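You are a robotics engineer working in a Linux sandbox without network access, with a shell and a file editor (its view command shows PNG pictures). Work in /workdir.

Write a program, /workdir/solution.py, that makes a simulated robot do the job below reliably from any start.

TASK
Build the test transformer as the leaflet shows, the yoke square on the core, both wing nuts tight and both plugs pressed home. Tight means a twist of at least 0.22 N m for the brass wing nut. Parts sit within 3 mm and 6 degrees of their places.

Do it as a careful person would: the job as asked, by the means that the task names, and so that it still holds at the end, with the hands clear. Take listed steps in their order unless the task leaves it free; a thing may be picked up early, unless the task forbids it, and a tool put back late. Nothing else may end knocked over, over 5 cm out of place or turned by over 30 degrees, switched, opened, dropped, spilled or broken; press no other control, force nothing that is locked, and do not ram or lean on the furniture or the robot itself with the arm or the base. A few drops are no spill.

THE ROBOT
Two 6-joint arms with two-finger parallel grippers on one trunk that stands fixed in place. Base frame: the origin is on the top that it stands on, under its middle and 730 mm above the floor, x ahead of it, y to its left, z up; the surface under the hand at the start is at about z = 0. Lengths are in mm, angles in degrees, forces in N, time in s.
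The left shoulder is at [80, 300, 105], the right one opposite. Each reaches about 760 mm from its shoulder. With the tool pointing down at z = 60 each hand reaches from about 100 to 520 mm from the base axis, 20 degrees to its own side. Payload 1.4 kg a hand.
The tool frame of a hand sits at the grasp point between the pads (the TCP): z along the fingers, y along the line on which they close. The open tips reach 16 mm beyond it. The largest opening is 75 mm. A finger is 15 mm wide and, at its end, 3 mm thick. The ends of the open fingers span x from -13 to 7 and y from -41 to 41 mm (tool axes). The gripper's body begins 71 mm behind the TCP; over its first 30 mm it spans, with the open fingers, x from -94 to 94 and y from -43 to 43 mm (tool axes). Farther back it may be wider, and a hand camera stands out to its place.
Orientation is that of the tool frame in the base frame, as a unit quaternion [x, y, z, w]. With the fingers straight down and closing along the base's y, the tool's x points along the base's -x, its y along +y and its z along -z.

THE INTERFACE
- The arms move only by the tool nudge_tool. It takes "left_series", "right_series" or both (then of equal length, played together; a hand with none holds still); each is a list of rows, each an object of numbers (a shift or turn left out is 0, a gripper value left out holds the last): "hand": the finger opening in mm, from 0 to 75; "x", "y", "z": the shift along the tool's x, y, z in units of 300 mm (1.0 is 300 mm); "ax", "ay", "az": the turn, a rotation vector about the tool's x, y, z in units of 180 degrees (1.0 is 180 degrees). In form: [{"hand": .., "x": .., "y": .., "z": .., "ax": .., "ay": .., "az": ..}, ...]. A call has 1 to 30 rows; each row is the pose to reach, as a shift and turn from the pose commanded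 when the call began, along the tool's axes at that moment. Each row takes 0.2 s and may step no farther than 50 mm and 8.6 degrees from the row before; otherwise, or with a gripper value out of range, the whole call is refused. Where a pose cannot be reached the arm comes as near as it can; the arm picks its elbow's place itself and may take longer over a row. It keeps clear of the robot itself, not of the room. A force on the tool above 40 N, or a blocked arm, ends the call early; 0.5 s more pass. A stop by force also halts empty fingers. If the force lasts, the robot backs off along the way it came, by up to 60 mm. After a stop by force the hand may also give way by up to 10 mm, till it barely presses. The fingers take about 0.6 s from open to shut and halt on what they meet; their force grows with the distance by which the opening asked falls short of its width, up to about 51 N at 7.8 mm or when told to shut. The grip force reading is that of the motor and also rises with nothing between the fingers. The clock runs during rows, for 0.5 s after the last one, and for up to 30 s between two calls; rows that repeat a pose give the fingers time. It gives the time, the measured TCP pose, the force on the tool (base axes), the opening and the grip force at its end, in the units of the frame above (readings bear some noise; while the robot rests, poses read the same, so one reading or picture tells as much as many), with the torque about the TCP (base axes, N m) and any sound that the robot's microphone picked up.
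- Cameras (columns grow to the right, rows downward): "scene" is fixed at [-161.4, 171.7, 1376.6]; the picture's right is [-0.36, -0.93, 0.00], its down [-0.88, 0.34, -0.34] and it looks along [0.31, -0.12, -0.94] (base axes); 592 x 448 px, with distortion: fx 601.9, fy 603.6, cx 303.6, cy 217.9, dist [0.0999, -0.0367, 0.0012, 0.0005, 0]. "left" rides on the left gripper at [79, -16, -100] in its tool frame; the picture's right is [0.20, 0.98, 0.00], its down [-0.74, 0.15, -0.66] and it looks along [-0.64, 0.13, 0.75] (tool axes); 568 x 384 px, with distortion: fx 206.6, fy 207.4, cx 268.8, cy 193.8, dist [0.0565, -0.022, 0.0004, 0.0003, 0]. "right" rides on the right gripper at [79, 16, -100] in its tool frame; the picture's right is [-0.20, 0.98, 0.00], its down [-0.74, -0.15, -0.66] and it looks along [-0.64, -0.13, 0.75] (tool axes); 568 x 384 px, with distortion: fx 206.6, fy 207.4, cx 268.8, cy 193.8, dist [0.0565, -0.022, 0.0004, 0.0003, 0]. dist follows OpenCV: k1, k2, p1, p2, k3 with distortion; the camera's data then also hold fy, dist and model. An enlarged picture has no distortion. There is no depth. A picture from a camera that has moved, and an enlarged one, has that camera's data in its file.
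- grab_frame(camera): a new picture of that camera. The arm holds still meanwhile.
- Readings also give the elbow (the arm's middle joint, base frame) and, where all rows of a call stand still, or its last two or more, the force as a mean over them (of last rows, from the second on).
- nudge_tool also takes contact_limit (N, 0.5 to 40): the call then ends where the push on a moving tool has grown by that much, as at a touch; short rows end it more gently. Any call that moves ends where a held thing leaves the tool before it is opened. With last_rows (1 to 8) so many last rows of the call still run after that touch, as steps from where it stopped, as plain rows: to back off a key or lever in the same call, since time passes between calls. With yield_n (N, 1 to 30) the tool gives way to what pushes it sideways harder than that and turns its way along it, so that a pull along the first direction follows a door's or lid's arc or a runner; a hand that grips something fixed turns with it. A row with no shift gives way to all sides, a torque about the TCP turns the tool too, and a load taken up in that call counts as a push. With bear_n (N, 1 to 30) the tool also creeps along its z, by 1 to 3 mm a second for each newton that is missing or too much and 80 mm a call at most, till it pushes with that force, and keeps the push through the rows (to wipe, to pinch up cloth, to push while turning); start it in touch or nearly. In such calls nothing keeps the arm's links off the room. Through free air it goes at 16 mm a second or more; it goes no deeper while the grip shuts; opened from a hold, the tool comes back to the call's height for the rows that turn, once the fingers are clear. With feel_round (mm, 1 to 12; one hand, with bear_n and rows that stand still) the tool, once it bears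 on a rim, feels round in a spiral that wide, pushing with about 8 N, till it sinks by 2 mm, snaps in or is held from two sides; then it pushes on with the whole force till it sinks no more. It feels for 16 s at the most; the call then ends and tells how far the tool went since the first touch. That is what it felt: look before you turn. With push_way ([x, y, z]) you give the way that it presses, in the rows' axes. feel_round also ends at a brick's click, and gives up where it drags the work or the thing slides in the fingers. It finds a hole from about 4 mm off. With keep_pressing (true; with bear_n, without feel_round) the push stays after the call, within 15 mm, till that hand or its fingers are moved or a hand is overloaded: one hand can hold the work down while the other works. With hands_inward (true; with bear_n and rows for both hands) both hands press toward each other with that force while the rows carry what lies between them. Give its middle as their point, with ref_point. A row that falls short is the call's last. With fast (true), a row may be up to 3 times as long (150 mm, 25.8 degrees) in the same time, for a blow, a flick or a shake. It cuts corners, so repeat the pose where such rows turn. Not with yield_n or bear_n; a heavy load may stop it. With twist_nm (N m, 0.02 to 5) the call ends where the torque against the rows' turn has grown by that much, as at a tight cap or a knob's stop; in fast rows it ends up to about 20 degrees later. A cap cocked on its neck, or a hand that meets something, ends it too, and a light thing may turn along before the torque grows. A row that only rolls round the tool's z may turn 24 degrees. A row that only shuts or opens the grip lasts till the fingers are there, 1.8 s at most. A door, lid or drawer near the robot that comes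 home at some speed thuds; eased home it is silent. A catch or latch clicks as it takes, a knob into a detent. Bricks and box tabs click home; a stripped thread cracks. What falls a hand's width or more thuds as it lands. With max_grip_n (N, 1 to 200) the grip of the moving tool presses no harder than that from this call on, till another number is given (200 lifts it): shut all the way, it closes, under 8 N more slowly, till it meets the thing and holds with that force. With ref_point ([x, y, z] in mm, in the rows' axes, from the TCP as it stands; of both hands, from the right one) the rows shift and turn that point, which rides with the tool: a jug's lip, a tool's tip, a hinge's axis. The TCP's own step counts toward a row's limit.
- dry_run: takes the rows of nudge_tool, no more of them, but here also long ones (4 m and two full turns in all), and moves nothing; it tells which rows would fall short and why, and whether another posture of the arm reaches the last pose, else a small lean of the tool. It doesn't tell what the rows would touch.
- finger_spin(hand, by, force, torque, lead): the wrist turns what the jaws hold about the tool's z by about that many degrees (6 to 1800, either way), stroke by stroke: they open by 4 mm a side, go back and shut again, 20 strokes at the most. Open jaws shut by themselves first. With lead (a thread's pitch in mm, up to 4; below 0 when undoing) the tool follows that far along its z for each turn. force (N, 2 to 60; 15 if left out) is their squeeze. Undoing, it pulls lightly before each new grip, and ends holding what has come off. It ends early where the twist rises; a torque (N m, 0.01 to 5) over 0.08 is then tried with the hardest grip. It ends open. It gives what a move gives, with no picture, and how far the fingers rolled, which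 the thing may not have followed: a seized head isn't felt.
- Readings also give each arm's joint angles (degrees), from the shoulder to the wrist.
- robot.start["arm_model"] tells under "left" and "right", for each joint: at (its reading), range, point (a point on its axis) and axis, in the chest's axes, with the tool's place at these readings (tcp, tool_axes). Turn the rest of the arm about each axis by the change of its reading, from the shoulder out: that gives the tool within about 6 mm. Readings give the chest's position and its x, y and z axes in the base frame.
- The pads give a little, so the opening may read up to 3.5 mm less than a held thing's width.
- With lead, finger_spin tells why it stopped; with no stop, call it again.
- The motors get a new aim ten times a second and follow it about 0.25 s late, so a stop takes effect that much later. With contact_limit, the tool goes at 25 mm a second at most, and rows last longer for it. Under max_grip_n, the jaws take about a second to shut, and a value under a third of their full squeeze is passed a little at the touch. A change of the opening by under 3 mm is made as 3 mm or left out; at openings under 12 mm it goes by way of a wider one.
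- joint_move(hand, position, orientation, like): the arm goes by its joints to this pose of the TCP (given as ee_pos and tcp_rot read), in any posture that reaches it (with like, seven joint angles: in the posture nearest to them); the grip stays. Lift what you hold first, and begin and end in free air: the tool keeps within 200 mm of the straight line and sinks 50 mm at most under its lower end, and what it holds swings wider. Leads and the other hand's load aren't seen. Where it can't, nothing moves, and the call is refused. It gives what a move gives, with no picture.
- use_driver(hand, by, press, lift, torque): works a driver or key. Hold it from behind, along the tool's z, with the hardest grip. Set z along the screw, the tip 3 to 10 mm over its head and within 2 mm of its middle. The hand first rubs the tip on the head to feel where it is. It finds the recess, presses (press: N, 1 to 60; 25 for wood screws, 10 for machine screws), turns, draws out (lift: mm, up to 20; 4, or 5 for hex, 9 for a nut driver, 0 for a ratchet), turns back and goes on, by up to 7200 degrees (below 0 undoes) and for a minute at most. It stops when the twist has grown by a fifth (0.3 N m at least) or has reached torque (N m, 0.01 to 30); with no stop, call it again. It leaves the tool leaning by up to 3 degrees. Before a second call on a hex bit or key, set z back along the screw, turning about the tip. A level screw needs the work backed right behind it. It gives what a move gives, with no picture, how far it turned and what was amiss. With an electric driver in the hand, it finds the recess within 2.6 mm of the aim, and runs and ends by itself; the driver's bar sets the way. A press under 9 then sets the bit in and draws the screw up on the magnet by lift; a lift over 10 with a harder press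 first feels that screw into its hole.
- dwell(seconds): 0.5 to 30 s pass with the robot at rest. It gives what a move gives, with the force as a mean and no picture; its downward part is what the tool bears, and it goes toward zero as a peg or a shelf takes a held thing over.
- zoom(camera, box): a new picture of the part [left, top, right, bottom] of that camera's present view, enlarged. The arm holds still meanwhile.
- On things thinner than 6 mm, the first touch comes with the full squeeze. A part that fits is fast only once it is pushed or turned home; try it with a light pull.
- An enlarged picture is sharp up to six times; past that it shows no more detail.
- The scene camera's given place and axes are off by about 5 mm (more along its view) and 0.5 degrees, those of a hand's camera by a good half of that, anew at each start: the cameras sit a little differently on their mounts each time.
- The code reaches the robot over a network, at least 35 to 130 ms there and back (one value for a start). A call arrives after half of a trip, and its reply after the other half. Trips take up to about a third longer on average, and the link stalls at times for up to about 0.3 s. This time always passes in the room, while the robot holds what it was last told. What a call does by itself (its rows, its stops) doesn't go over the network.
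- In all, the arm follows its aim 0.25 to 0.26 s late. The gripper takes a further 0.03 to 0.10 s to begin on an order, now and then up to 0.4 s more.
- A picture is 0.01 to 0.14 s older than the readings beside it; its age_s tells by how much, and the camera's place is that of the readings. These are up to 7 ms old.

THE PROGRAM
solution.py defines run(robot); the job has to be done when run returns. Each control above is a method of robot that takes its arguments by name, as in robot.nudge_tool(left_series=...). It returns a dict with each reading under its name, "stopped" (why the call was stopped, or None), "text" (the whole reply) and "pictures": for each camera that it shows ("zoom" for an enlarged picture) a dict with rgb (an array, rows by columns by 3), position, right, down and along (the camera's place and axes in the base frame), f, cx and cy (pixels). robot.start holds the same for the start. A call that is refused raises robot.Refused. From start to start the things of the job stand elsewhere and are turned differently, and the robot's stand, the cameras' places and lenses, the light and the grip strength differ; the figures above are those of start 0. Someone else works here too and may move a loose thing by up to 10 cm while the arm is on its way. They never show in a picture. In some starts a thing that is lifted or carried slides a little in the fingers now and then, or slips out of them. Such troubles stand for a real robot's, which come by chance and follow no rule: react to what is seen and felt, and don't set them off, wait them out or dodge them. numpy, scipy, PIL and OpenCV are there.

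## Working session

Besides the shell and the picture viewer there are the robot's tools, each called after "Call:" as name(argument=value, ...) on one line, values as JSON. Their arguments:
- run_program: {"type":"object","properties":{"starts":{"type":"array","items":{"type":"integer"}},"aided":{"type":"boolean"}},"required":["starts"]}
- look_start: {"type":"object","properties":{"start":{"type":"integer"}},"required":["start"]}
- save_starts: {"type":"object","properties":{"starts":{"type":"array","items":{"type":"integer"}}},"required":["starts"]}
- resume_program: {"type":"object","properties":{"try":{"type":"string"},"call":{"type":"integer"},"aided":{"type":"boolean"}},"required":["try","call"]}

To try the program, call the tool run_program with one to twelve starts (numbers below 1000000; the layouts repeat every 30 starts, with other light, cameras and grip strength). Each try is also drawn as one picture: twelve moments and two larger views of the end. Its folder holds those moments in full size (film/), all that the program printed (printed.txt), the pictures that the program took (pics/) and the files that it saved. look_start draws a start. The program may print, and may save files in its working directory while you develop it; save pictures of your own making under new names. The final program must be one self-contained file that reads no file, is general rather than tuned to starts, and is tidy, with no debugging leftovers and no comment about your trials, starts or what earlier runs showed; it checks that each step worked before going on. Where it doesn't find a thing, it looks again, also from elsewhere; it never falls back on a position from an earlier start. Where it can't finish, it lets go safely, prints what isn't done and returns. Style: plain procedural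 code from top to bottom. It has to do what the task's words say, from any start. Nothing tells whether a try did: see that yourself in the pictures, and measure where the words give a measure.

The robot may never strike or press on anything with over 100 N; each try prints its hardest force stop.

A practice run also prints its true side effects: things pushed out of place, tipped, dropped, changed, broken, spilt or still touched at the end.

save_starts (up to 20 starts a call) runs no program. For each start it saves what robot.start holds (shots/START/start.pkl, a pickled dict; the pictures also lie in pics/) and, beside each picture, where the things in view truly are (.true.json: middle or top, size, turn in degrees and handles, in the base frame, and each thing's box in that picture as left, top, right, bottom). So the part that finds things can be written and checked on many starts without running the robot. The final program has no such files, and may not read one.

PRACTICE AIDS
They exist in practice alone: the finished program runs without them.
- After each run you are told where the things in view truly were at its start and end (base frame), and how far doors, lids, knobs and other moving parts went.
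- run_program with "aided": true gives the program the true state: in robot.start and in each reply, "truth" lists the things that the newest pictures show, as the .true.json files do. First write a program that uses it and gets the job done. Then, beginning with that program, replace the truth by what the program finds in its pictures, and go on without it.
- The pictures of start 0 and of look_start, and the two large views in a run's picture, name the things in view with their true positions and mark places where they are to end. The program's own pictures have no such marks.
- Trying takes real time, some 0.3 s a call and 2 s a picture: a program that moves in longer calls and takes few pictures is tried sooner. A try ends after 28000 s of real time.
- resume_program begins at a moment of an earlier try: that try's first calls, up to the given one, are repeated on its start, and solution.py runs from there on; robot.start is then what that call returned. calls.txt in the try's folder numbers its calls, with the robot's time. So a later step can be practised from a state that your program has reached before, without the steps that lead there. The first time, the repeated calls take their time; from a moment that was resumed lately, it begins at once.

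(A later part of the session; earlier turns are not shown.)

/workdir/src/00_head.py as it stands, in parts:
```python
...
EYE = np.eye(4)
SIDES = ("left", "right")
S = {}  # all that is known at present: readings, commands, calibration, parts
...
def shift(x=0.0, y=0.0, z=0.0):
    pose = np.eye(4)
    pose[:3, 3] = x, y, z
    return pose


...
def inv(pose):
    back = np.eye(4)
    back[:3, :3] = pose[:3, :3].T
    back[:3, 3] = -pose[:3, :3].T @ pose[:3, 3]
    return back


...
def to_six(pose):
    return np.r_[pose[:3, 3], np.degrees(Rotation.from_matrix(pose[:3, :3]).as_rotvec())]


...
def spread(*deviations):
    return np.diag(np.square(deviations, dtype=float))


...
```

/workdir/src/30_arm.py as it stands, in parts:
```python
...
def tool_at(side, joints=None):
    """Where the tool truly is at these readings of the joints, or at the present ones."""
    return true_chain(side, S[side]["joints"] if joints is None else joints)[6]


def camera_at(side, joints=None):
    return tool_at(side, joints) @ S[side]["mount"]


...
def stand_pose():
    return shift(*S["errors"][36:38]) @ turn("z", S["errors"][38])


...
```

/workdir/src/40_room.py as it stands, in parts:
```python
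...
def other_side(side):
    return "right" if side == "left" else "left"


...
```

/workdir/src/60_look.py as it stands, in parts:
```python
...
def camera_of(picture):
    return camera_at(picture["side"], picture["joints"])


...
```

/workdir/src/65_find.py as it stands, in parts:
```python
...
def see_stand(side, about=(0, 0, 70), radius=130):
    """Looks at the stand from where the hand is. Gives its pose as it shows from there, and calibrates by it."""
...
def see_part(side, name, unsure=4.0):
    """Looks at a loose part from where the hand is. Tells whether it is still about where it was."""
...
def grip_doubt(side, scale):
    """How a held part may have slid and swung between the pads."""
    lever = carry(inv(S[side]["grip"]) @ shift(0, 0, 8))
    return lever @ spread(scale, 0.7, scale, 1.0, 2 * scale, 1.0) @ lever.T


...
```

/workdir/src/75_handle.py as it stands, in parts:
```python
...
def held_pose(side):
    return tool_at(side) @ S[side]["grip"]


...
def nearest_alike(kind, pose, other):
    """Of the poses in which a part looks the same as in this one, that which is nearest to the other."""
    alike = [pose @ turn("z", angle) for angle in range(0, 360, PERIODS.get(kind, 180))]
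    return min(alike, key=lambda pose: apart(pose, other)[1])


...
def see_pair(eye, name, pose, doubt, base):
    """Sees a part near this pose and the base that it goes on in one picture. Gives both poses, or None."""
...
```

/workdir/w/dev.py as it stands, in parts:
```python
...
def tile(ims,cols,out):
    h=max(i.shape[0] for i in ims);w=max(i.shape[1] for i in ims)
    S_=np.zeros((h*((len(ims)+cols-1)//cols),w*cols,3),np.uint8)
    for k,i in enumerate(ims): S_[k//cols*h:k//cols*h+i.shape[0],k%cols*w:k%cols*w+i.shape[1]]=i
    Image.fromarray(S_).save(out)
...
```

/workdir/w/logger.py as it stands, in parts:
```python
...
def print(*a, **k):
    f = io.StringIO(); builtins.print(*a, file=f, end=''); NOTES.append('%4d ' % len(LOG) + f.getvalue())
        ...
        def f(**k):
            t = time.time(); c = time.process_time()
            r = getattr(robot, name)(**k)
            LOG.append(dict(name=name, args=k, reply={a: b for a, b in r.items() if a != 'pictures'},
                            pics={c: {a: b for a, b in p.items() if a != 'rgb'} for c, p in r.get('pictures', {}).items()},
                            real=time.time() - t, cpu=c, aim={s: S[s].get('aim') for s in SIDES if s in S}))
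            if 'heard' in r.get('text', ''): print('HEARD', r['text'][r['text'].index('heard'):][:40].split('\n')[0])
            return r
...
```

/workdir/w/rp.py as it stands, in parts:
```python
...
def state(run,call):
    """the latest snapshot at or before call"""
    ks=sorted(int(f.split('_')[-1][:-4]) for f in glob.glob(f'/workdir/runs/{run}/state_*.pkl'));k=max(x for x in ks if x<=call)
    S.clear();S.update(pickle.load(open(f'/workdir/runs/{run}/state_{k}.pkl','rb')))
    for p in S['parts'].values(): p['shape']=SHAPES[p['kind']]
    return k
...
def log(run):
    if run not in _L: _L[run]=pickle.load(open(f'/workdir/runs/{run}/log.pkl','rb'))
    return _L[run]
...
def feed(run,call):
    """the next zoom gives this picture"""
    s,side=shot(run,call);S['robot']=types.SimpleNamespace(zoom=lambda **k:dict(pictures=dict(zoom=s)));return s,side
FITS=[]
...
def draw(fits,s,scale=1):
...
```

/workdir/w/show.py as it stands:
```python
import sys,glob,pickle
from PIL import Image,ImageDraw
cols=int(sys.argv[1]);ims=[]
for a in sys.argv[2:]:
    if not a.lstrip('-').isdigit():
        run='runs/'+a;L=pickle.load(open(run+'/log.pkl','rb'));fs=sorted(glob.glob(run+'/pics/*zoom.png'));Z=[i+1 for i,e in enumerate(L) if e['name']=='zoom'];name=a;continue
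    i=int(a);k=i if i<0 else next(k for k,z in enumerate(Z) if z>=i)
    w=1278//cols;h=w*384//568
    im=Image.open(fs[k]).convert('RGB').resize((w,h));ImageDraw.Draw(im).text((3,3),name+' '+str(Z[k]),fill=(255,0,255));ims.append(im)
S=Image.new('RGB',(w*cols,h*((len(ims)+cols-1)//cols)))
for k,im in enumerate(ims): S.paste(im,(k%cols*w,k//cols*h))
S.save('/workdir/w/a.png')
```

View /workdir/w/a.png

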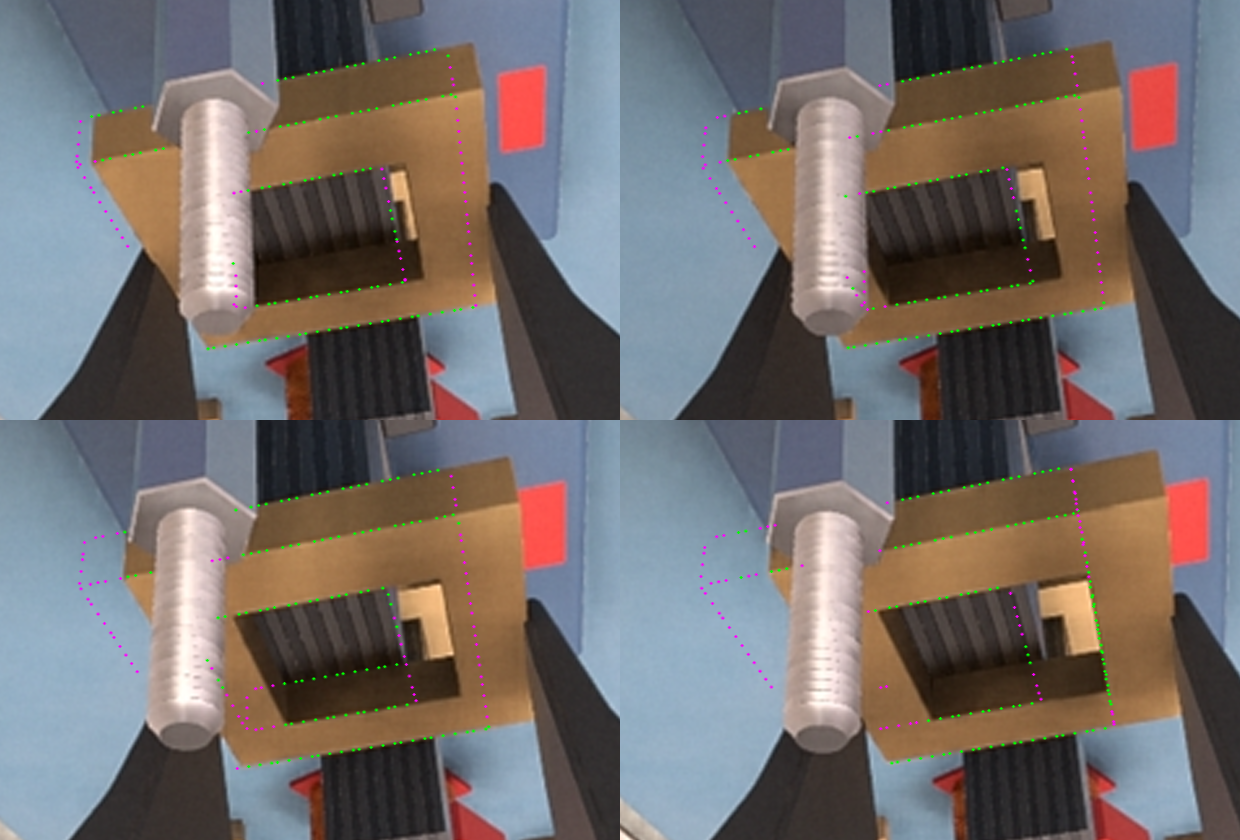

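```bash
cd /workdir; for s in 0 2 5 14 19; do echo "== $s"; sed -n '1,/DONE bar/p' runs/012_start$s/notes.txt | grep -E "PLAN|dab|borne|sits\? .*\[ *-?[0-9]\.|WRONG|FELL|STOP" | sed -E 's/ +/ /g; s/entry [0-9]+//; s/miss //; s/height/h/' | awk '/PLAN/{printf "\n%s", $0; next} {sub(/^ ?[0-9]+ /,""); printf " |%s", $0}' | sed -E 's/(\.[0-9])[0-9]+/\1/g' | cut -c1-560; done
```

```text
== 0

 45 63.0 PLAN left spacer left True tilt 10 > 10 width 48 to [330.3 48.2 54. ] |dab 0 [ 0.5 -0.5 79.2 -0.5 0.5 -0.1] h 79.5  |dab 1 [ 0.7 -0.8 59.6 -0.4 -0.0 -0.2] h 59.7  |borne 1.5 [ 0.2 -0.9 -1.5 -0.1 0.0 0.0] |sits? left spacer [-0.5 0.1 -0.4 -0.1 0.0 0.0]
 64 118.0 PLAN right spacer right True tilt 15 > 15 width 48 to [331.9 -36.2 54. ] |dab 0 [ 1.2 -1.5 77.5 -0.2 0.2 0.1] h 77.7  |dab 1 [ 1.1 0.7 63.5 0.4 0.0 0.0] h 63.7  |borne 1.5 [-0.4 1.5 -0.8 0.1 -0.1 0.0] |sits? right spacer [ 0.1 -0.1 -0.3 0.0 -0.0 0.4 ]
 84 149.4 PLAN red coil left True tilt 40 > 40 width 56 to [331.4 49.1 62. ] |dab 0 [-3.2 1.7 66.9 -0.3 0.8 0.9] h 67.4  |dab 1 [-0.1 0.0 53.9 -1.8 0.1 1.3] h 54.7  |borne 4.5 [ 1.4 -2.5 33.1 -1.8 -4.3 0.7] |borne 7.0 [ 1.1 -3.1 31.9 -2.2 -4.2 0.4] |borne 11.0 [-0.1 -4.0 29.2 -2.1 -3.9 0.2] |dab 0 [ 1.1 0.2 28.5 -1.9 -1.6 0.4] h 29.8  |dab 1 [-0.7 -0.9 55.9 -1.1 0.1 0.8 ] h 56.5  |dab 2 [-0.3 -0.0 54.4 -1.7 -0.1 0.9] h 55.1  |borne 4.5 [ 1.1 -3.0 33.4 -2.3 -4.5 0.4 ] |borne 7.0 [ 1.1 -3.5 31.6 -2.0 -4.4 0.3] |borne 11.0 [-3.4 -4.3 -5.6 -0.9 1.2 0.2] |sit
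 115 199.5 PLAN blue coil right False tilt 25 > 25 width 56 to [ 322.6 -174.9 10. ] |borne 4.0 [ 0.6 0.7 -0.2 0.1 -0.1 -0.2] |sits? blue coil [ -9.8 -140.0 -52. 0. 0. -60.5]
 131 257.8 PLAN blue coil right False tilt 0 > 0 width 56 to [ 326.7 -168.0 10. ] |borne 4.0 [ 2.1 -0.1 -0.3 -0.2 0.0 -0.0] |sits? blue coil [ -5.5 -132.9 -52. 0. 0. -0.5]
 145 310.8 PLAN blue coil left True tilt 40 > 40 width 56 to [332.3 -35.0 62. ] |dab 0 [-4.1 0.1 69.9 -0.9 3.7 -0.3] h 71.8  |dab 1 [ 0.0 -0.4 53.7 -0.3 0.1 -0.1] h 54.0  |borne 4.5 [-1.8 -2.0 -0.6 -0.6 0.4 -0.1] |sits? blue coil [-0.3 0.1 -1.1 -0.1 -0.1 0.2]
 166 347.2 PLAN plate left True tilt 15 > 15 width 48 to [332.0 6.8 112. ] |dab 0 [ 0.9 2.4 21.7 -0.1 -0.2 0.2] h 21.9  |dab 1 [-0.1 -0.1 -0.2 -0.3 -0.2 0.4] h 0.2  |borne 1.9 [ 0.2 -0.4 -1.4 0.0 -0.1 -0.2] |sits? plate [-0.0 0.1 -0.1 0.1 0.1 -0.4]
 185 375.1 PLAN yoke left True tilt 15 > 15 width 26 to [332.1 6.7 120. ] |dab 0 [-1.7 1.4 11.6 -0.1 0.1 -0.2] h 11.8  |dab 1 [ 0.4 0.5 -0.1 -0.2 0.0 0.2] h 0.0  |borne 7.0 [-0.1 1.0 -1.5 0.2 0.3 0.0] |sits? yoke [ 0.5 1.3 -0.3 0. -0.1 0.1]
 206 411.2 PLAN bar left True tilt 25 > 25 width 22 to [332.0 6.7 146. ] |dab 0 [ 0.1 -2.1 38.6 -0.9 0.5 -0.0] h 40.0  |dab 1 [-0.8 -0.6 23.5 -0.2 -0.3 1.0] h 23.9  |dab 2 [ 3.3 -2.1 22.6 -1.2 -1.0 -2.0] h 24.4  |dab 3 [ 0.0 -1.8 21.7 -0.5 0.6 -0. ] h 22.5  |dab 4 [-1.2 -0.2 22.8 0.5 -0.6 2.1] h 23.6  |dab 5 [ 2.8 -0.6 22.8 -0.0 -0.7 -1.7] h 23.0  |dab 6 [-2.2 -0.1 21.6 -0.6 0.8 0.2] h 22.6  |dab 7 [-1.2 -0.5 22.8 0.2 0.6 1.3] h 23.2  |dab 8 [ 3.7 -0.1 21.6 -0.4 -1.5 -1.5] h 22.4  |dab 9 [-3.3 0.7 22.7 0.3 1.3 1.3] h 23.4  |dab 10 [-0.5 -0.1 22.8 0.4 0.0
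 298 552.8 PLAN bar left True tilt 25 > 25 width 22 to [332.3 7. 146. ] |dab 0 [ 0.5 -0.2 38.7 -0.9 1.2 -0.2] h 40.1  |dab 1 [ 2.8 -1.6 22.1 -0.4 -1.4 0.4] h 22.9  |dab 2 [-0.1 -0.6 23.6 -0.1 -0.3 -0.2] h 23.9  |dab 3 [-0.3 -1.4 22.2 -0.5 0.3 -0.2] h 23.1  |dab 4 [-1.1 0.5 23.7 -0.1 0.3 0.0] h 23.9  |dab 5 [ 0.0 -0.3 21.1 -0.0 -0.2 -0.0] h 21.2  |dab 6 [ 0.4 -1.3 21.4 -0.1 -0.3 -0.1] h 21.7  |dab 7 [ 0.1 0.8 23.2 0.0 0.6 0.1] h 23.5  |dab 8 [-0.9 0.4 18.2 -0.0 1.4 -0.1 ] h 18.5  |borne 3.5 [-0.6 0.0 0.5 0.0 0.1 0.1] |sits? bar [ 0.5 0.4 1.5 0. -0.4 0.4]
== 2

 45 60.4 PLAN left spacer left True tilt 15 > 15 width 48 to [348.0 89.9 54. ] |dab 0 [ 0.4 -1.2 78.3 -0.0 -0.3 -0.1] h 78.5  |dab 1 [ 0.7 -0.7 60.1 -0.0 0.1 -0.1] h 60.2  |borne 1.5 [-0.3 -1.0 -0.5 -0.0 0.1 0.1] |sits? left spacer [ 0.0 0.2 -0.2 -0.1 0.0 -0.0]
 64 113.7 PLAN right spacer right True tilt 20 > 20 width 48 to [347.7 5.0 54. ] |dab 0 [-0.9 0.1 79.8 0.3 -0.1 0.0] h 80.0  |dab 1 [-0.8 0.6 64.5 1.0 -0.2 -0.1] h 64.9  |dab 2 [ 0.6 -1.1 64.6 -0.2 0.0 0.0] h 64.7  |dab 3 [ 0.2 -0.2 64.2 0.0 0.1 0.0] h 64.3  |dab 4 [-0.3 0.8 64.3 -0.0 -0.1 0.0] h 64.4  |dab 5 [ 0.8 0.1 64.2 0.0 -0.2 0.0] h 64.3  |dab 6 [ 1.3 -1.1 64.2 -0.1 -0.1 -0.3] h 64.3  |dab 7 [-0.8 0.8 64.2 -0.1 0.0 0.1] h 64.4  |dab 8 [-1.3 0.0 64.0 0.3 0.1 0.2 ] h 64.2  |159.2 WENT WRONG right spacer |borne 1.0 [-1.7 -1.0 -2.5 -0.1 0.5 -0.1]
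 104 175.7 PLAN right spacer right True tilt 20 > 20 width 48 to [348.4 5.8 54. ] |180.8 WENT WRONG right spacer
 106 180.8 PLAN right spacer right True tilt 20 > 20 width 48 to [348.5 5.8 54. ] |dab 0 [-1.2 -0.8 79.3 0.0 -0.0 -0.2] h 79.3  |dab 1 [ 0.7 1.6 58.8 0.6 -0.3 -0.3] h 59.1  |borne 1.5 [ 1.9 2.8 -1.7 0.3 -0.4 0.3] |sits? right spacer [-0.2 0.0 -0.3 0.2 -0.2 0.7]
 125 206.6 PLAN red coil left True tilt 35 > 35 width 56 to [348.9 89.9 62. ] |dab 0 [-2.6 -0.0 71. 0.0 0.1 -0.4] h 71.1  |dab 1 [ 0.4 0.4 51.5 0.1 0.0 0.4] h 51.6  |borne 4.5 [-1.1 0. -0.6 0.0 0.3 -0.1 ] |sits? red coil [ 0.7 -0.2 -0.7 -0.1 0.2 -0.3]
 145 239.6 PLAN blue coil right True tilt 40 > 40 width 56 to [348.7 5.8 62. ] |dab 0 [-4.8 -2.3 68.6 -0.0 0.6 0.4] h 68.9  |dab 1 [ 0.3 0. 53.1 0.7 -0.0 -0.2] h 53.4  |borne 4.5 [-1.0 3.1 -2.2 0.2 0.2 0.0] |sits? blue coil [-0.3 -0.3 -1.3 0.0 0.0 0.1]
 165 273.8 PLAN plate left True tilt 20 > 20 width 48 to [348.3 48.2 112. ] |dab 0 [-0.1 -1.5 21.1 -0.3 0.0 -0.1] h 21.5  |dab 1 [ 0.1 -0.1 0.7 -0.2 0.1 -0.1] h 1.0  |borne 1.9 [-0.5 -0.1 -0.4 -0.1 0.2 -0.0] |sits? plate [ 0.7 1.5 1.8 1.1 -0.3 0.0]
 186 308.4 PLAN yoke left True tilt 20 > 20 width 26 to [348.4 47.9 120. ] |dab 0 [-1.0 -0.0 13.7 0.0 0.3 -0.3] h 13.9  |dab 1 [ 0.7 -0.5 0.2 -0.3 -0.0 0.3] h 0.5  |borne 7.0 [-0.6 0.2 -0.7 0.2 0.2 0.0] |sits? yoke [ 0.7 0.5 -0.2 -0.0 -0.0 0.2]
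 208 346.0 PLAN bar left True tilt 30 > 30 width 22 to [347.3 47.7 146. ] |dab 0 [ 1.0 -2.4 39.9 -1.7 -0.1 0.0] h 42.5  |dab 1 [ 2.3 -2.2 23.7 -1.3 -1.7 -0.8] h 25.8  |dab 2 [ 1.8 -1.1 22. -0.1 0.5 0.7 ] h 22.2  |dab 3 [-1.4 -0.5 21.4 -0.1 1.8 0.1 ] h 21.9  |dab 4 [ 0.1 -0.0 19.6 -0.1 -2.7 -0.5] h 20.1  |dab 5 [-0.1 1.3 21.6 0.6 1.0 1.0] h 22.6  |dab 6 [-1.0 -1.9 20.2 -0.5 -0.4 -0.9] h 21.0  |dab 7 [ 2.7 1.4 22.1 -0.0 0.0 0.7] h 22.2  |dab 8 [-1.0 0.0 21.3 -0.1 2.2 -0.0] h 21.8  |dab 9 [-1.1 -0.6 19.4 -0.0 -2.5 -0.3] h 19.8  |borne 3.5 [ 0.7 0.1 0.9 -0.2
== 5

 54 79.2 PLAN left spacer left True tilt 20 > 20 width 48 to [342.0 -10.0 54. ] |dab 0 [-0.2 -2.1 77.3 0.0 0.2 -0.5] h 77.4  |dab 1 [ 0.5 -0.7 59.4 0.0 -0.0 -0.2] h 59.5  |borne 1.5 [-0.6 -1.3 -0.4 -0.1 -0.0 -0.1] |sits? left spacer [-0.4 0.1 -0.3 -0.1 0. -0.1 ] |sits? right spacer [ -1.6 -154.5 -44.6 0.0 0.1 -5.0]
 73 133.8 PLAN right spacer right True tilt 15 > 15 width 48 to [342.8 -93.8 54. ] |dab 0 [-2.0 1.8 77.2 0.0 -0.3 0.3] h 77.3  |dab 1 [ 0.4 0.9 58.6 0.1 -0.1 -0.1] h 58.8  |borne 1.5 [ 1.8 1.1 -1.1 0.2 -0.5 0.1] |sits? right spacer [-0.3 -0.2 -0.1 0.0 -0.0 0.5]
 93 165.6 PLAN red coil left True tilt 35 > 35 width 56 to [342.3 -9.2 62. ] |dab 0 [-2.0 -1.1 72.4 -0.3 0.0 -0.4 ] h 72.6  |dab 1 [ 0.3 -0.3 51.5 0.2 -0.1 0.1] h 51.7  |borne 4.5 [-0.7 -0.2 -1.1 -0.1 0.1 -0.0] |sits? red coil [ 0.8 -0.3 -0.6 -0.2 0.0 0.0]
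 113 199.3 PLAN blue coil right True tilt 35 > 35 width 56 to [343.4 -93.4 62. ] |dab 0 [-1.3 -0.0 69.7 -0.2 -0.0 0.1 ] h 69.9  |dab 1 [ 0.5 -0.2 52.2 -0.1 -0.1 -0.2] h 52.3  |borne 4.5 [-1.3 1.0 -0.7 -0.1 0.1 0.4] |sits? blue coil [ 0.6 0.0 -0.4 -0.0 -0.1 0.3]
 133 234.0 PLAN plate left True tilt 20 > 20 width 48 to [343.4 -51.5 112. ] |dab 0 [ 1.5 -0.5 20.4 0.1 0.1 0.0] h 20.6  |dab 1 [-0.3 -0.4 1.0 0.0 0.0 -0.0] h 1.2  |borne 1.9 [ 0.6 0.3 -0.5 -0.1 -0.0 0.0] |sits? plate [-0.5 -0.1 -0.1 0.0 0.0 0.0]
 153 264.1 PLAN yoke left True tilt 20 > 20 width 26 to [343.9 -51.6 120. ] |280.8 STOPPED stopped in row 8 (left hand): the held thing left the tool; the commanded pose is now the measured one |280.8 WENT WRONG yoke |280.8 FELL yoke [386.7 189.6 107.9]
 166 286.4 PLAN yoke left True tilt 20 > 20 width 26 to [343.9 -51.8 120. ] |290.3 WENT WRONG yoke
 170 293.4 PLAN yoke left True tilt 45 > 45 width 26 to [343.8 -51.7 120. ] |dab 0 [-0.4 -1.9 12.6 -0.2 -0.1 -0.2] h 12.9  |dab 1 [ 1.5 -1.4 0.1 -0.3 -0.4 0.1] h 0.5  |dab 2 [ 0.3 -0.4 -0.0 -0.1 -0.0 -0.0] h 0.1  |borne 7.0 [-1.8 0.4 -1.5 0.3 0.1 -0.1 ] |sits? yoke [ 0.1 0.7 -0.3 0.0 -0.3 -0.1 ]
 193 327.3 PLAN bar left True tilt 30 > 30 width 22 to [343.8 -51.7 146. ] |dab 0 [ 2.9 -2.9 38.6 -0.4 -0.8 0.3 ] h 39.4  |dab 1 [-1.8 -1.1 23.2 -0.7 -1.0 0.3 ] h 24.5  |dab 2 [ 5.1 -1.6 20.8 -0.1 0.2 -0.5] h 21.1  |dab 3 [-2.1 1.8 22.6 -0.1 -0.5 0.8 ] h 22.9  |dab 4 [-0.0 -1.4 21.4 -0.2 0.4 -0.5] h 21.8  |dab 5 [ 0.1 -0.7 21.5 0.4 -0.1 0.4] h 22.2  |dab 6 [-2.2 -1.1 23.5 -0.8 0.2 -1. ] h 24.8  |dab 7 [ 4.8 0.7 21.3 -0.1 0.0 0.2] h 21.7  |dab 8 [-2.5 -1.4 23.1 -0.3 0.0 0.6] h 23.6  |dab 9 [-0.6 0.0 22.5 -0.2 -0.6 -0.0] h 22.9  |dab 10 [ 4.0 0.1 21.0 0.5 
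 288 461.3 PLAN bar left False tilt 1 > 0 width 22 to [228.1 122.6 10. ] |borne 3.0 [-0.8 -0.0 0.1 -0.3 0.1 0.2]
 302 486.5 PLAN bar left True tilt 30 > 30 width 22 to [344.6 -52.2 146. ] |495.4 WENT WRONG bar |borne 3.0 [-0.3 -0.0 0.4 -0.3 -0.2 0.0]
 317 504.9 PLAN bar right True tilt 30 > 30 width 22 to [344.6 -52.2 146. ] |dab 0 [ 5.0 0.8 34.4 -1.7 -0.7 -0.1] h 37.0  |dab 1 [ 2.8 1.6 20.5 -0.0 -1.0 -0.2] h 20.7  |dab 2 [ 0.1 3.4 21.4 1.1 0.0 0.6] h 23.2  |dab 3 [ 2.2 2.2 19.9 -0.5 -1.1 -1.4] h 20.9  |dab 4 [-0.3 -2.3 20.2 -0.0 0.3 0.7] h 20.3  |dab 5 [ 0.0 -1.0 21.1 0.3 0.4 0.1] h 21.6  |dab 6 [-1.5 0.1 20.9 0.0 0.2 0.1] h 21.1  |dab 7 [ 0.4 1.1 20.6 -0.0 -0.3 0.2] h 20.8  |dab 8 [ 0.3 0.1 20.0 -0.2 -0.0 -0.0] h 20.4  |dab 9 [ 0.6 0.4 20.3 -0.1 0.0 -0. ] h 20.5  |dab 10 [-1.0 0.3 20.8 0.2 0.1 0.0]
 390 606.4 PLAN bar left False tilt 1 > 0 width 22 to [228.9 122.0 10. ] |borne 3.0 [-0.3 1.8 -2.4 0.2 0.0 -0.1]
 405 639.6 PLAN bar right True tilt 30 > 30 width 22 to [344.8 -52.3 146. ] |dab 0 [-0.8 -2.7 38.8 0.5 2.2 0. ] h 39.8  |dab 1 [ 4.1 3.9 22.1 0.4 -2.1 -0.3] h 22.9  |dab 2 [-0.2 -1.6 21.6 0.8 0.1 0.9] h 22.9  |dab 3 [ 1.8 2.2 21.6 -0.1 0.9 -0.6] h 21.9  |dab 4 [-0.9 -1.5 21.7 0.8 0.0 0.6] h 23.0  |dab 0 [ 1.2 2.6 21.5 -0.4 -1.2 -0.7] h 22.3  |682.8 WENT WRONG bar |borne 3.0 [ 2.4 -0.1 -0.0 0.1 -0.3 -0.1]
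 453 699.7 PLAN bar left True tilt 29 > 30 width 22 to [344.9 -52.3 146. ] |717.5 WENT WRONG bar |borne 3.0 [-0.7 0.8 -0.9 -0.0 0.2 0.0]
 469 728.0 PLAN bar left False tilt 0 > 0 width 22 to [229.0 122.0 10. ] |borne 3.0 [-2.6 2.5 -1.7 0.1 0.4 0.0]
 483 749.5 PLAN bar left True tilt 30 > 30 width 22 to [344.9 -52.3 146. ] |764.4 WENT WRONG bar |borne 3.0 [-1.1 0.5 -0.1 0.0 0.0 -0.1]
 498 773.5 PLAN bar left False tilt 2 > 0 width 22 to [304.0 122.4 10. ] |borne 3.0 [-1.6 0.2 -2.2 0.1 0.1 -0.2]
 512 794.1 PLAN bar right True tilt 35 > 35 width 22 to [344.9 -52.3 146. ] |dab 0 [ 1.2 -1.8 38.6 1.2 -0.4 0.2] h 40.4  |dab 1 [ 2.6 1.3 21.7 0.8 -0.5 -0.0] h 22.9  |dab 2 [ 0.2 0.8 19.6 0.5 -0.1 0.2] h 20.4  |dab 3 [ 0.4 0.7 20.9 0.1 -0.3 0.0] h 21.2  |dab 4 [ 0.9 0.2 20.1 -0.2 0.1 -0.1] h 20.4  |dab 5 [-1.3 0.9 21.3 0.2 0.6 0.1 ] h 21.8  |dab 6 [ 0.0 -0.6 20.3 -0.1 -0.3 -0.1] h 20.6  |dab 7 [ 1.2 -0.8 19.1 -0.2 -0.2 -0.0] h 19.4  |borne 3.5 [ 0.9 0.0 -1.2 0.0 0.3 -0.0] |sits? bar [ 0.3 0.1 -0.5 0.0 0.0 -0.5]
== 14

 45 64.0 PLAN left spacer left True tilt 15 > 15 width 48 to [345.2 88.7 54. ] |dab 0 [-1.0 -2.3 77.1 -0.0 0.1 -0.2] h 77.2  |dab 1 [ 0.3 -0.5 59.6 0.2 0.0 0.0] h 59.8  |borne 1.5 [ 0.4 -0.9 -0.6 -0.3 -0.1 0.1] |sits? left spacer [-0.2 0.1 -0.3 -0.1 0.0 -0.3]
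 64 119.3 PLAN right spacer right True tilt 20 > 20 width 48 to [345.2 4.4 54. ] |dab 0 [ 3.3 1.8 77.3 -0.4 0.1 0.1] h 77.4  |dab 1 [ 0.7 0.1 59.6 -0.4 0.3 0.1] h 59.8  |borne 1.5 [-1.2 -0.4 0.0 -0.1 0.0 0.1] |sits? right spacer [0.2 0.3 0.1 0.0 0.0 0.2]
 84 152.7 PLAN red coil left False tilt 0 > 0 width 56 to [360.5 263.8 10. ] |borne 4.0 [-0.2 -0.9 -0.4 -0.1 0.0 -0.0]
 99 206.2 PLAN red coil left False tilt 45 > 45 width 56 to [378.8 269.4 38. ] |borne 4.0 [-0.8 -1.1 -1.3 -0.0 0.1 -0.4]
 113 262.4 PLAN red coil right True tilt 45 > 45 width 56 to [346.4 89.0 62. ] |dab 0 [-1.2 3.0 68.0 -0.5 0.9 0.3] h 68.6  |dab 1 [ 3.8 5.4 58.6 0.5 -0.9 -0.4] h 59.1  |dab 2 [-0.6 -0.1 51.3 -0.5 0.6 0.2] h 51.8  |borne 4.5 [-3.5 -1.5 -0.9 -0.1 0.5 -0.2 ] |sits? red coil [-0.1 0.4 0.9 0.3 -0.1 -0.6]
 136 307.8 PLAN blue coil right True tilt 35 > 35 width 56 to [346.0 5.0 62. ] |dab 0 [-1.1 3.3 69.5 0.1 -0.0 0.4] h 69.6  |dab 1 [ 2.2 6.0 57.7 0.7 -0.2 0.0] h 58.1  |dab 2 [-0.6 -0.0 52.4 -0.1 0.3 -0.3] h 52.6  |borne 4.5 [-3.0 -2.7 -1.6 -0.8 0.6 -0.0] |sits? blue coil [-0.4 0.0 -1.3 0.0 0.0 -0.3]
 159 354.5 PLAN plate left True tilt 15 > 15 width 48 to [346.3 47.0 112. ] |dab 0 [-0.5 -0.0 22.1 0. -0.0 0.0] h 22.1  |dab 1 [-0. -0.4 2.2 0.0 -0.2 0.0] h 2.3  |borne 1.9 [ 0.6 0.4 -0.5 -0.0 -0.0 0.2] |sits? plate [ 0.2 -0.0 -0.0 0.0 -0.0 0.2]
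 181 391.9 PLAN yoke left True tilt 20 > 20 width 26 to [346.3 46.9 120. ] |dab 0 [-1.2 0.6 11.2 0.3 0.5 -0.5] h 11.5  |dab 1 [ 0.5 -0.3 0.1 -0.5 -0.4 0.2] h 0.7  |borne 7.0 [-0.6 -0.0 -0.3 -0.0 0.0 0.0] |sits? yoke [-0.0 0.1 -0.4 -0.1 0.1 0.1]
 203 430.7 PLAN bar left True tilt 25 > 25 width 22 to [346.2 46.7 146. ] |dab 0 [ 1.3 0.5 38.2 -0.4 -0.1 -0.4] h 38.9  |dab 1 [ 0.0 -1.4 22.5 -0.4 -1.2 0.5] h 23.3  |dab 2 [ 1.6 0.1 19.2 0.0 0. -0.3] h 19.3  |borne 3.5 [ 0.6 1.0 -0.4 0.1 -0.2 0.1] |sits? bar [-0.3 1.2 1.5 -0.1 -0.4 0.4]
== 19

 45 60.1 PLAN left spacer left True tilt 15 > 15 width 48 to [341.7 42.0 54. ] |dab 0 [-0.0 -1.5 78.5 0.1 0.1 -0.5] h 78.7  |dab 1 [ 0.1 -0.7 60.3 0.2 0.2 -0.0] h 60.4  |borne 1.5 [ 0.1 -0.3 -0.5 -0.1 -0.0 0.0] |sits? left spacer [-0.2 0.1 -0.3 -0.1 0.0 -0.0]
 64 113.6 PLAN right spacer right True tilt 15 > 15 width 48 to [341.9 -42.6 54. ] |dab 0 [ 0.2 3.2 78.4 0.2 -0.3 0.2] h 78.6  |dab 1 [-0.0 1.0 61.7 -0.0 -0.4 0.2] h 61.8  |borne 1.5 [ 0.4 -0.6 -0.8 -0.0 -0.1 -0.2] |sits? right spacer [-0.5 0.4 0.0 -0.0 -0.0 -0.0]
 84 144.3 PLAN red coil left True tilt 35 > 35 width 56 to [342.6 41.7 62. ] |dab 0 [ 0.1 0.9 69.9 0.1 0.0 -0.0] h 70.0  |dab 1 [-0.5 0.2 52.7 0.1 0.2 0.0] h 52.9  |borne 4.5 [-1.0 1.4 -1.0 0.1 0.4 0.0] |sits? red coil [ 0.4 0.3 -0.6 -0.1 0.0 -0.2]
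 104 175.9 PLAN blue coil right False tilt 5 > 5 width 56 to [ 225.5 -392.7 10. ] |213.8 STOPPED stopped in row 5 (right hand): the held thing left the tool; the commanded pose is now the measured one |213.8 WENT WRONG blue coil |213.8 FELL blue coil [ 402.6 -151.6 60.2 ]
 116 220.5 PLAN blue coil right False tilt 30 > 30 width 56 to [231.0 -6.6 10. ] |borne 4.0 [-0.4 -0.6 -0.3 0.0 -0.0 0.1]
 130 275.1 PLAN blue coil left False tilt 5 > 5 width 56 to [235.8 175.1 10. ] |borne 4.0 [-0.3 0.1 -0.3 0.1 0.0 -0.0]
 145 331.1 PLAN blue coil left True tilt 40 > 40 width 56 to [342.0 -42.0 62. ] |dab 0 [-2.5 0.0 69.5 -0.3 0.8 -0.1] h 70.0  |dab 1 [-0.3 -0.5 51.5 0.1 0.2 -0.1] h 51.7  |borne 4.5 [-2.4 -1.0 -0.5 -0.0 0.3 -0.1] |sits? blue coil [-0.3 -0.3 -0.2 0.4 -0.0 0.3]
 164 359.0 PLAN plate left True tilt 20 > 20 width 48 to [342.7 -0.3 112. ] |dab 0 [-0.1 -1.5 20.5 0.4 1.0 -0.0] h 21.2  |dab 1 [-0.5 -0.0 0.9 0.3 0.3 -0.1] h 1.3  |borne 1.9 [-0.2 0.4 -0.5 0.0 -0.1 -0.0] |sits? plate [-0.3 -0.0 -0.1 0.0 0.0 0.1]
 185 392.4 PLAN yoke left True tilt 20 > 20 width 26 to [342.8 -0.6 120. ] |dab 0 [-3.0 0.5 12.3 0.3 0.1 -0.4] h 12.6  |dab 1 [ 0.1 -2.2 0.2 0.1 -0.0 0.9] h 0.4  |dab 2 [-0.8 0.5 0.3 -0.1 0.1 -0.2] h 0.5  |borne 7.0 [-1.2 0.5 -0.8 0.3 0.0 0.0] |sits? yoke [-0.1 0.4 -0.4 0.7 -0.1 1.0]
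 208 429.8 PLAN bar left True tilt 30 > 30 width 22 to [342.5 -0.8 146. ] |dab 0 [ 0.1 0.1 39.2 -0.2 0.2 -0.1] h 39.6  |dab 1 [ 0.4 -1.8 23.1 -0.7 -0.8 0.1] h 24.3  |dab 2 [ 0.5 -0.6 22.4 -0.5 -0.5 -0.0] h 23.3  |dab 3 [-0.5 0.1 21.2 -0.2 0.1 -0.1] h 21.7  |dab 4 [-0.1 0.2 19.5 0.3 0.7 -0.1] h 20.0  |dab 5 [-0.3 -0.4 17.5 0.0 -0.0 0.3 ] h 17.6  |borne 3.5 [-0.3 0.6 0.1 -0.0 -0.0 0.1] |sits? bar [ 0.0 0.2 0.0 -0.1 -0.5 0.2]
```

```bash
cd /workdir/w; grep -n "SNAP over bar" ../runs/012_start*/notes.txt | cut -c1-80; cat > u3.py <<'E'
from rp import *
import dev
dev.note=lambda *a,**k:None
run,c0=sys.argv[1],int(sys.argv[2]);ims=[]
state(run,c0);side=[s for s in SIDES if S[s]['holds']][0];eye=other_side(side);L=log(run)
Z=[i+1 for i,e in enumerate(L) if e['name']=='zoom' and i+1>c0]
feed(run,Z[0]);see_stand(eye,(0,0,100),125)
print('camera in stand',(inv(stand_pose())@camera_at(eye))[:3,3])
for call in Z[1:int(sys.argv[3])]:
    s,cam=feed(run,call);FITS.clear()
    if cam!=eye: continue
    doubt=grip_doubt(side,1.0)+spread(2,2,2,.7,.7,.7)
    p=see_pair(eye,'bar',held_pose(side),doubt,'stand')
    if p:
        rel=nearest_alike('bar',inv(p[1])@p[0],EYE);own=nearest_alike('bar',inv(stand_pose())@held_pose(side),EYE)
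        sd=np.sqrt(np.diag(np.linalg.inv(FITS[0][1]['information']+1e-6*np.eye(6))))
        print(call,'seen',to_six(rel),'arm',to_six(own),'diff',to_six(rel)-to_six(own),'met %.2f'%FITS[0][1]['met'],'stand',(inv(stand_pose())@p[1]@shift(0,0,168))[:3,3])
    ims.append(draw(FITS,s,1.1))
print(sd)
tile(ims[1:5],2,'a.png')
E
c=$(grep "SNAP over bar" ../runs/012_start0/notes.txt | head -1 | awk '{print $1}'); python3 u3.py 012_start0 $c 14
```

```text
../runs/012_start0/notes.txt:219: 217 SNAP over bar t 430.7
../runs/012_start0/notes.txt:342: 309 SNAP over bar t 574.4
../runs/012_start14/notes.txt:210: 215 SNAP over bar t 457.2
../runs/012_start19/notes.txt:218: 219 SNAP over bar t 448.3
../runs/012_start2/notes.txt:235: 220 SNAP over bar t 370.7
../runs/012_start5/notes.txt:214: 204 SNAP over bar t 346.0
../runs/012_start5/notes.txt:368: 328 SNAP over bar t 524.7
../runs/012_start5/notes.txt:474: 416 SNAP over bar t 658.8
../runs/012_start5/notes.txt:584: 525 SNAP over bar t 824.2
camera in stand [-170.31 -173.72  269.93]
220 seen [  0.12  -2.05 184.7   -0.92   0.53  -0.05] arm [ -0.51  -1.32 184.42  -0.82   0.51   0.02] diff [ 0.62 -0.72  0.27 -0.09  0.02 -0.07] met 0.61 stand [ -0.42   0.53 168.09]
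222 seen [ -0.71  -0.94 169.52  -0.26  -0.4    1.08] arm [  0.44  -1.71 168.36  -0.87  -0.6   -0.03] diff [-1.15  0.77  1.16  0.61  0.2   1.11] met 0.65 stand [ -0.39   0.53 168.08]
224 seen [  3.22  -2.25 168.62  -1.24  -0.99  -2.02] arm [  2.62  -2.01 168.83  -1.34  -0.66  -1.82] diff [ 0.59 -0.24 -0.22  0.1  -0.33 -0.21] met 0.56 stand [ -0.4    0.46 168.11]
226 seen [  0.11  -1.73 167.71  -0.5    0.68  -0.  ] arm [ -0.18  -1.79 167.36  -0.17   0.34   0.44] diff [ 0.29  0.06  0.35 -0.32  0.34 -0.45] met 0.69 stand [ -0.42   0.43 168.04]
228 seen [ -1.12  -0.37 168.82   0.53  -0.6    2.11] arm [  0.09  -1.44 167.43   0.32  -0.96   1.16] diff [-1.21  1.07  1.39  0.21  0.36  0.95] met 0.69 stand [ -0.44   0.49 168.12]
230 seen [  2.59  -0.65 168.87  -0.03  -0.78  -1.73] arm [  2.23  -0.52 167.12   0.    -0.1   -1.61] diff [ 0.36 -0.14  1.76 -0.03 -0.67 -0.12] met 0.58 stand [ -0.61   0.24 166.09]
232 seen [ -2.32   0.07 167.66  -0.59   0.81   0.22] arm [ -2.51   0.49 167.35  -0.13   1.1    0.47] diff [ 0.19 -0.42  0.3  -0.46 -0.29 -0.26] met 0.67 stand [ -0.42   0.4  168.11]
234 seen [ -1.05  -0.48 168.88   0.21   0.68   1.37] arm [  0.25  -1.17 167.69   0.41   0.25   0.37] diff [-1.3   0.69  1.19 -0.19  0.44  1.  ] met 0.76 stand [ -0.38   0.34 168.09]
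236 seen [  3.49   0.13 167.69  -0.45  -1.56  -1.5 ] arm [  3.14   0.26 167.73   0.38  -0.89  -1.39] diff [ 0.34 -0.12 -0.04 -0.83 -0.66 -0.1 ] met 0.59 stand [ -0.29   0.49 168.01]
238 seen [ -3.27   1.1  168.7    0.38   1.34   1.33] arm [ -2.36   0.59 166.94   1.24   1.11   0.45] diff [-0.91  0.51  1.76 -0.86  0.23  0.88] met 0.75 stand [ -0.28   0.4  168.09]
240 seen [ -0.3    0.21 168.8    0.46   0.01  -0.51] arm [  1.31  -0.22 167.23   1.25  -0.59  -1.55] diff [-1.61  0.43  1.57 -0.78  0.6   1.04] met 0.81 stand [ -0.29   0.37 168.19]
242 seen [  2.27   1.77 170.15   0.71  -1.1   -0.15] arm [  3.62   1.16 167.26   0.87  -0.87  -1.32] diff [-1.36  0.61  2.89 -0.16 -0.23  1.17] met 0.69 stand [ -0.54   0.09 166.15]
244 seen [  1.02  -1.12 169.18  -0.14   0.38  -0.26] arm [  3.02  -0.96 168.06  -0.5    0.14  -1.23] diff [-2.   -0.16  1.11  0.36  0.24  0.97] met 0.80 stand [ -0.24   0.31 168.28]
[2.   1.56 1.07 0.38 0.79 0.67]
```

View /workdir/w/a.png

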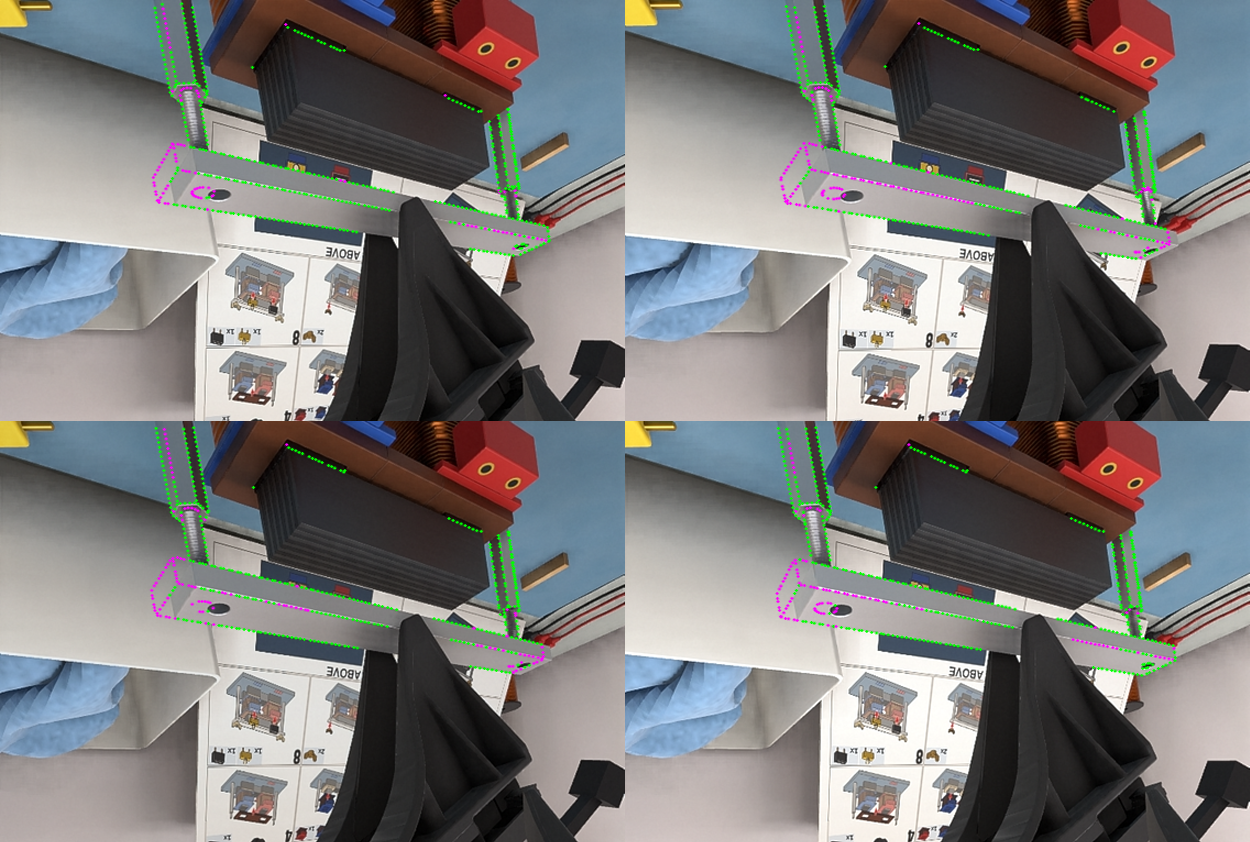

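```bash
cd /workdir/w; cat > u4.py <<'E'
from rp import *
import dev
run='012_start14';ims=[]
for c0,calls in ((230,(232,234)),(239,(241,)),(243,(245,247)),(252,(254,))):
  state(run,c0)
  if c0==230:
      pass
  for call in calls:
    s,cam=feed(run,call);FITS.clear();name='left nut'
    ok=see_part(cam,name,5.0 if call==calls[0] else 2.0)
    p=S['parts'][name]['pose'];print(call,p[:3,3],'axis',p[:3,2],'wing',p[:3,1],'tool',tool_at(cam)[:3,3],tool_at(cam)[:3,1])
    best=max(FITS,key=lambda f:f[1]['worth']);print('  ',[(round(f[1]['worth'],2),round(float((camera_of(f[2])@f[1]['pose'])[2,1]),2)) for f in FITS])
    ims.append(draw([best],s,.75))
tile(ims,3,'a.png')
E
python3 u4.py
```

```text
 499.1 search left nutTraceback (most recent call last):
  File "/workdir/w/u4.py", line 11, in <module>
    p=S['parts'][name]['pose'];print(call,p[:3,3],'axis',p[:3,2],'wing',p[:3,1],'tool',tool_at(cam)[:3,3],tool_at(cam)[:3,1])
                                          ~^^^^^^
TypeError: 'NoneType' object is not subscriptable
```

```bash
cd /workdir; python3 w/show.py 3 012_start14 232 234 241 245 247 254 257 259 267; sed -n 229,242p runs/012_start14/calls.txt | cut -c1-150
```

```text
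229 495.4 s nudge_tool
230 495.5 s zoom
231 499.1 s nudge_tool
232 499.2 s zoom
233 502.7 s nudge_tool
234 502.8 s zoom
235 504.8 s nudge_tool
236 506.5 s nudge_tool
237 507.4 s nudge_tool
238 508.6 s nudge_tool
239 510.3 s nudge_tool
240 534.4 s nudge_tool
241 534.6 s zoom
242 540.2 s nudge_tool
```

View /workdir/w/a.png

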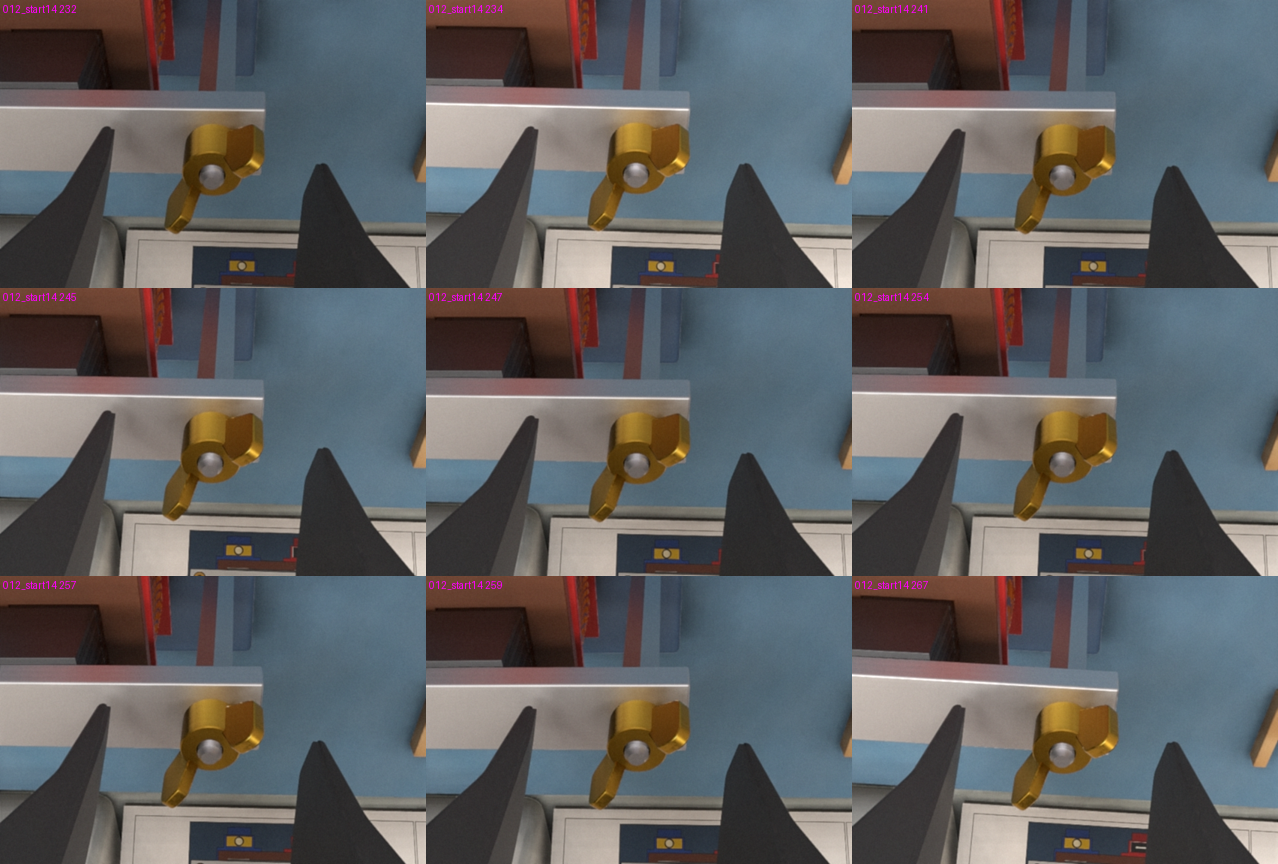

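```bash
cd /workdir; for s in 0 2 5 8 14 19; do echo $s $(ls runs/012_start$s/pics/*zoom.png | wc -l) $(ls runs/012_start$s/pics/*.png | wc -l) $(du -sm runs/012_start$s | cut -f1); done; ls runs/012_start14/pics/*.png | sed 's/.*\///' | awk 'NR<6 || NR%25==0' | paste -sd' '; df -h /workdir | tail -1
```

```text
0 187 190 92
2 184 187 99
5 676 679 246
8 83 86 55
14 338 341 142
19 162 165 88
000_left.png 000_right.png 000_scene.png 001_zoom.png 003_zoom.png 051_zoom.png 102_zoom.png 1122_zoom.png 1216_zoom.png 177_zoom.png 250_zoom.png 335_zoom.png 418_zoom.png 522_zoom.png 625_zoom.png 727_zoom.png 829_zoom.png 931_zoom.png
/dev/vda        252G  2.9G   79G   4% /
```

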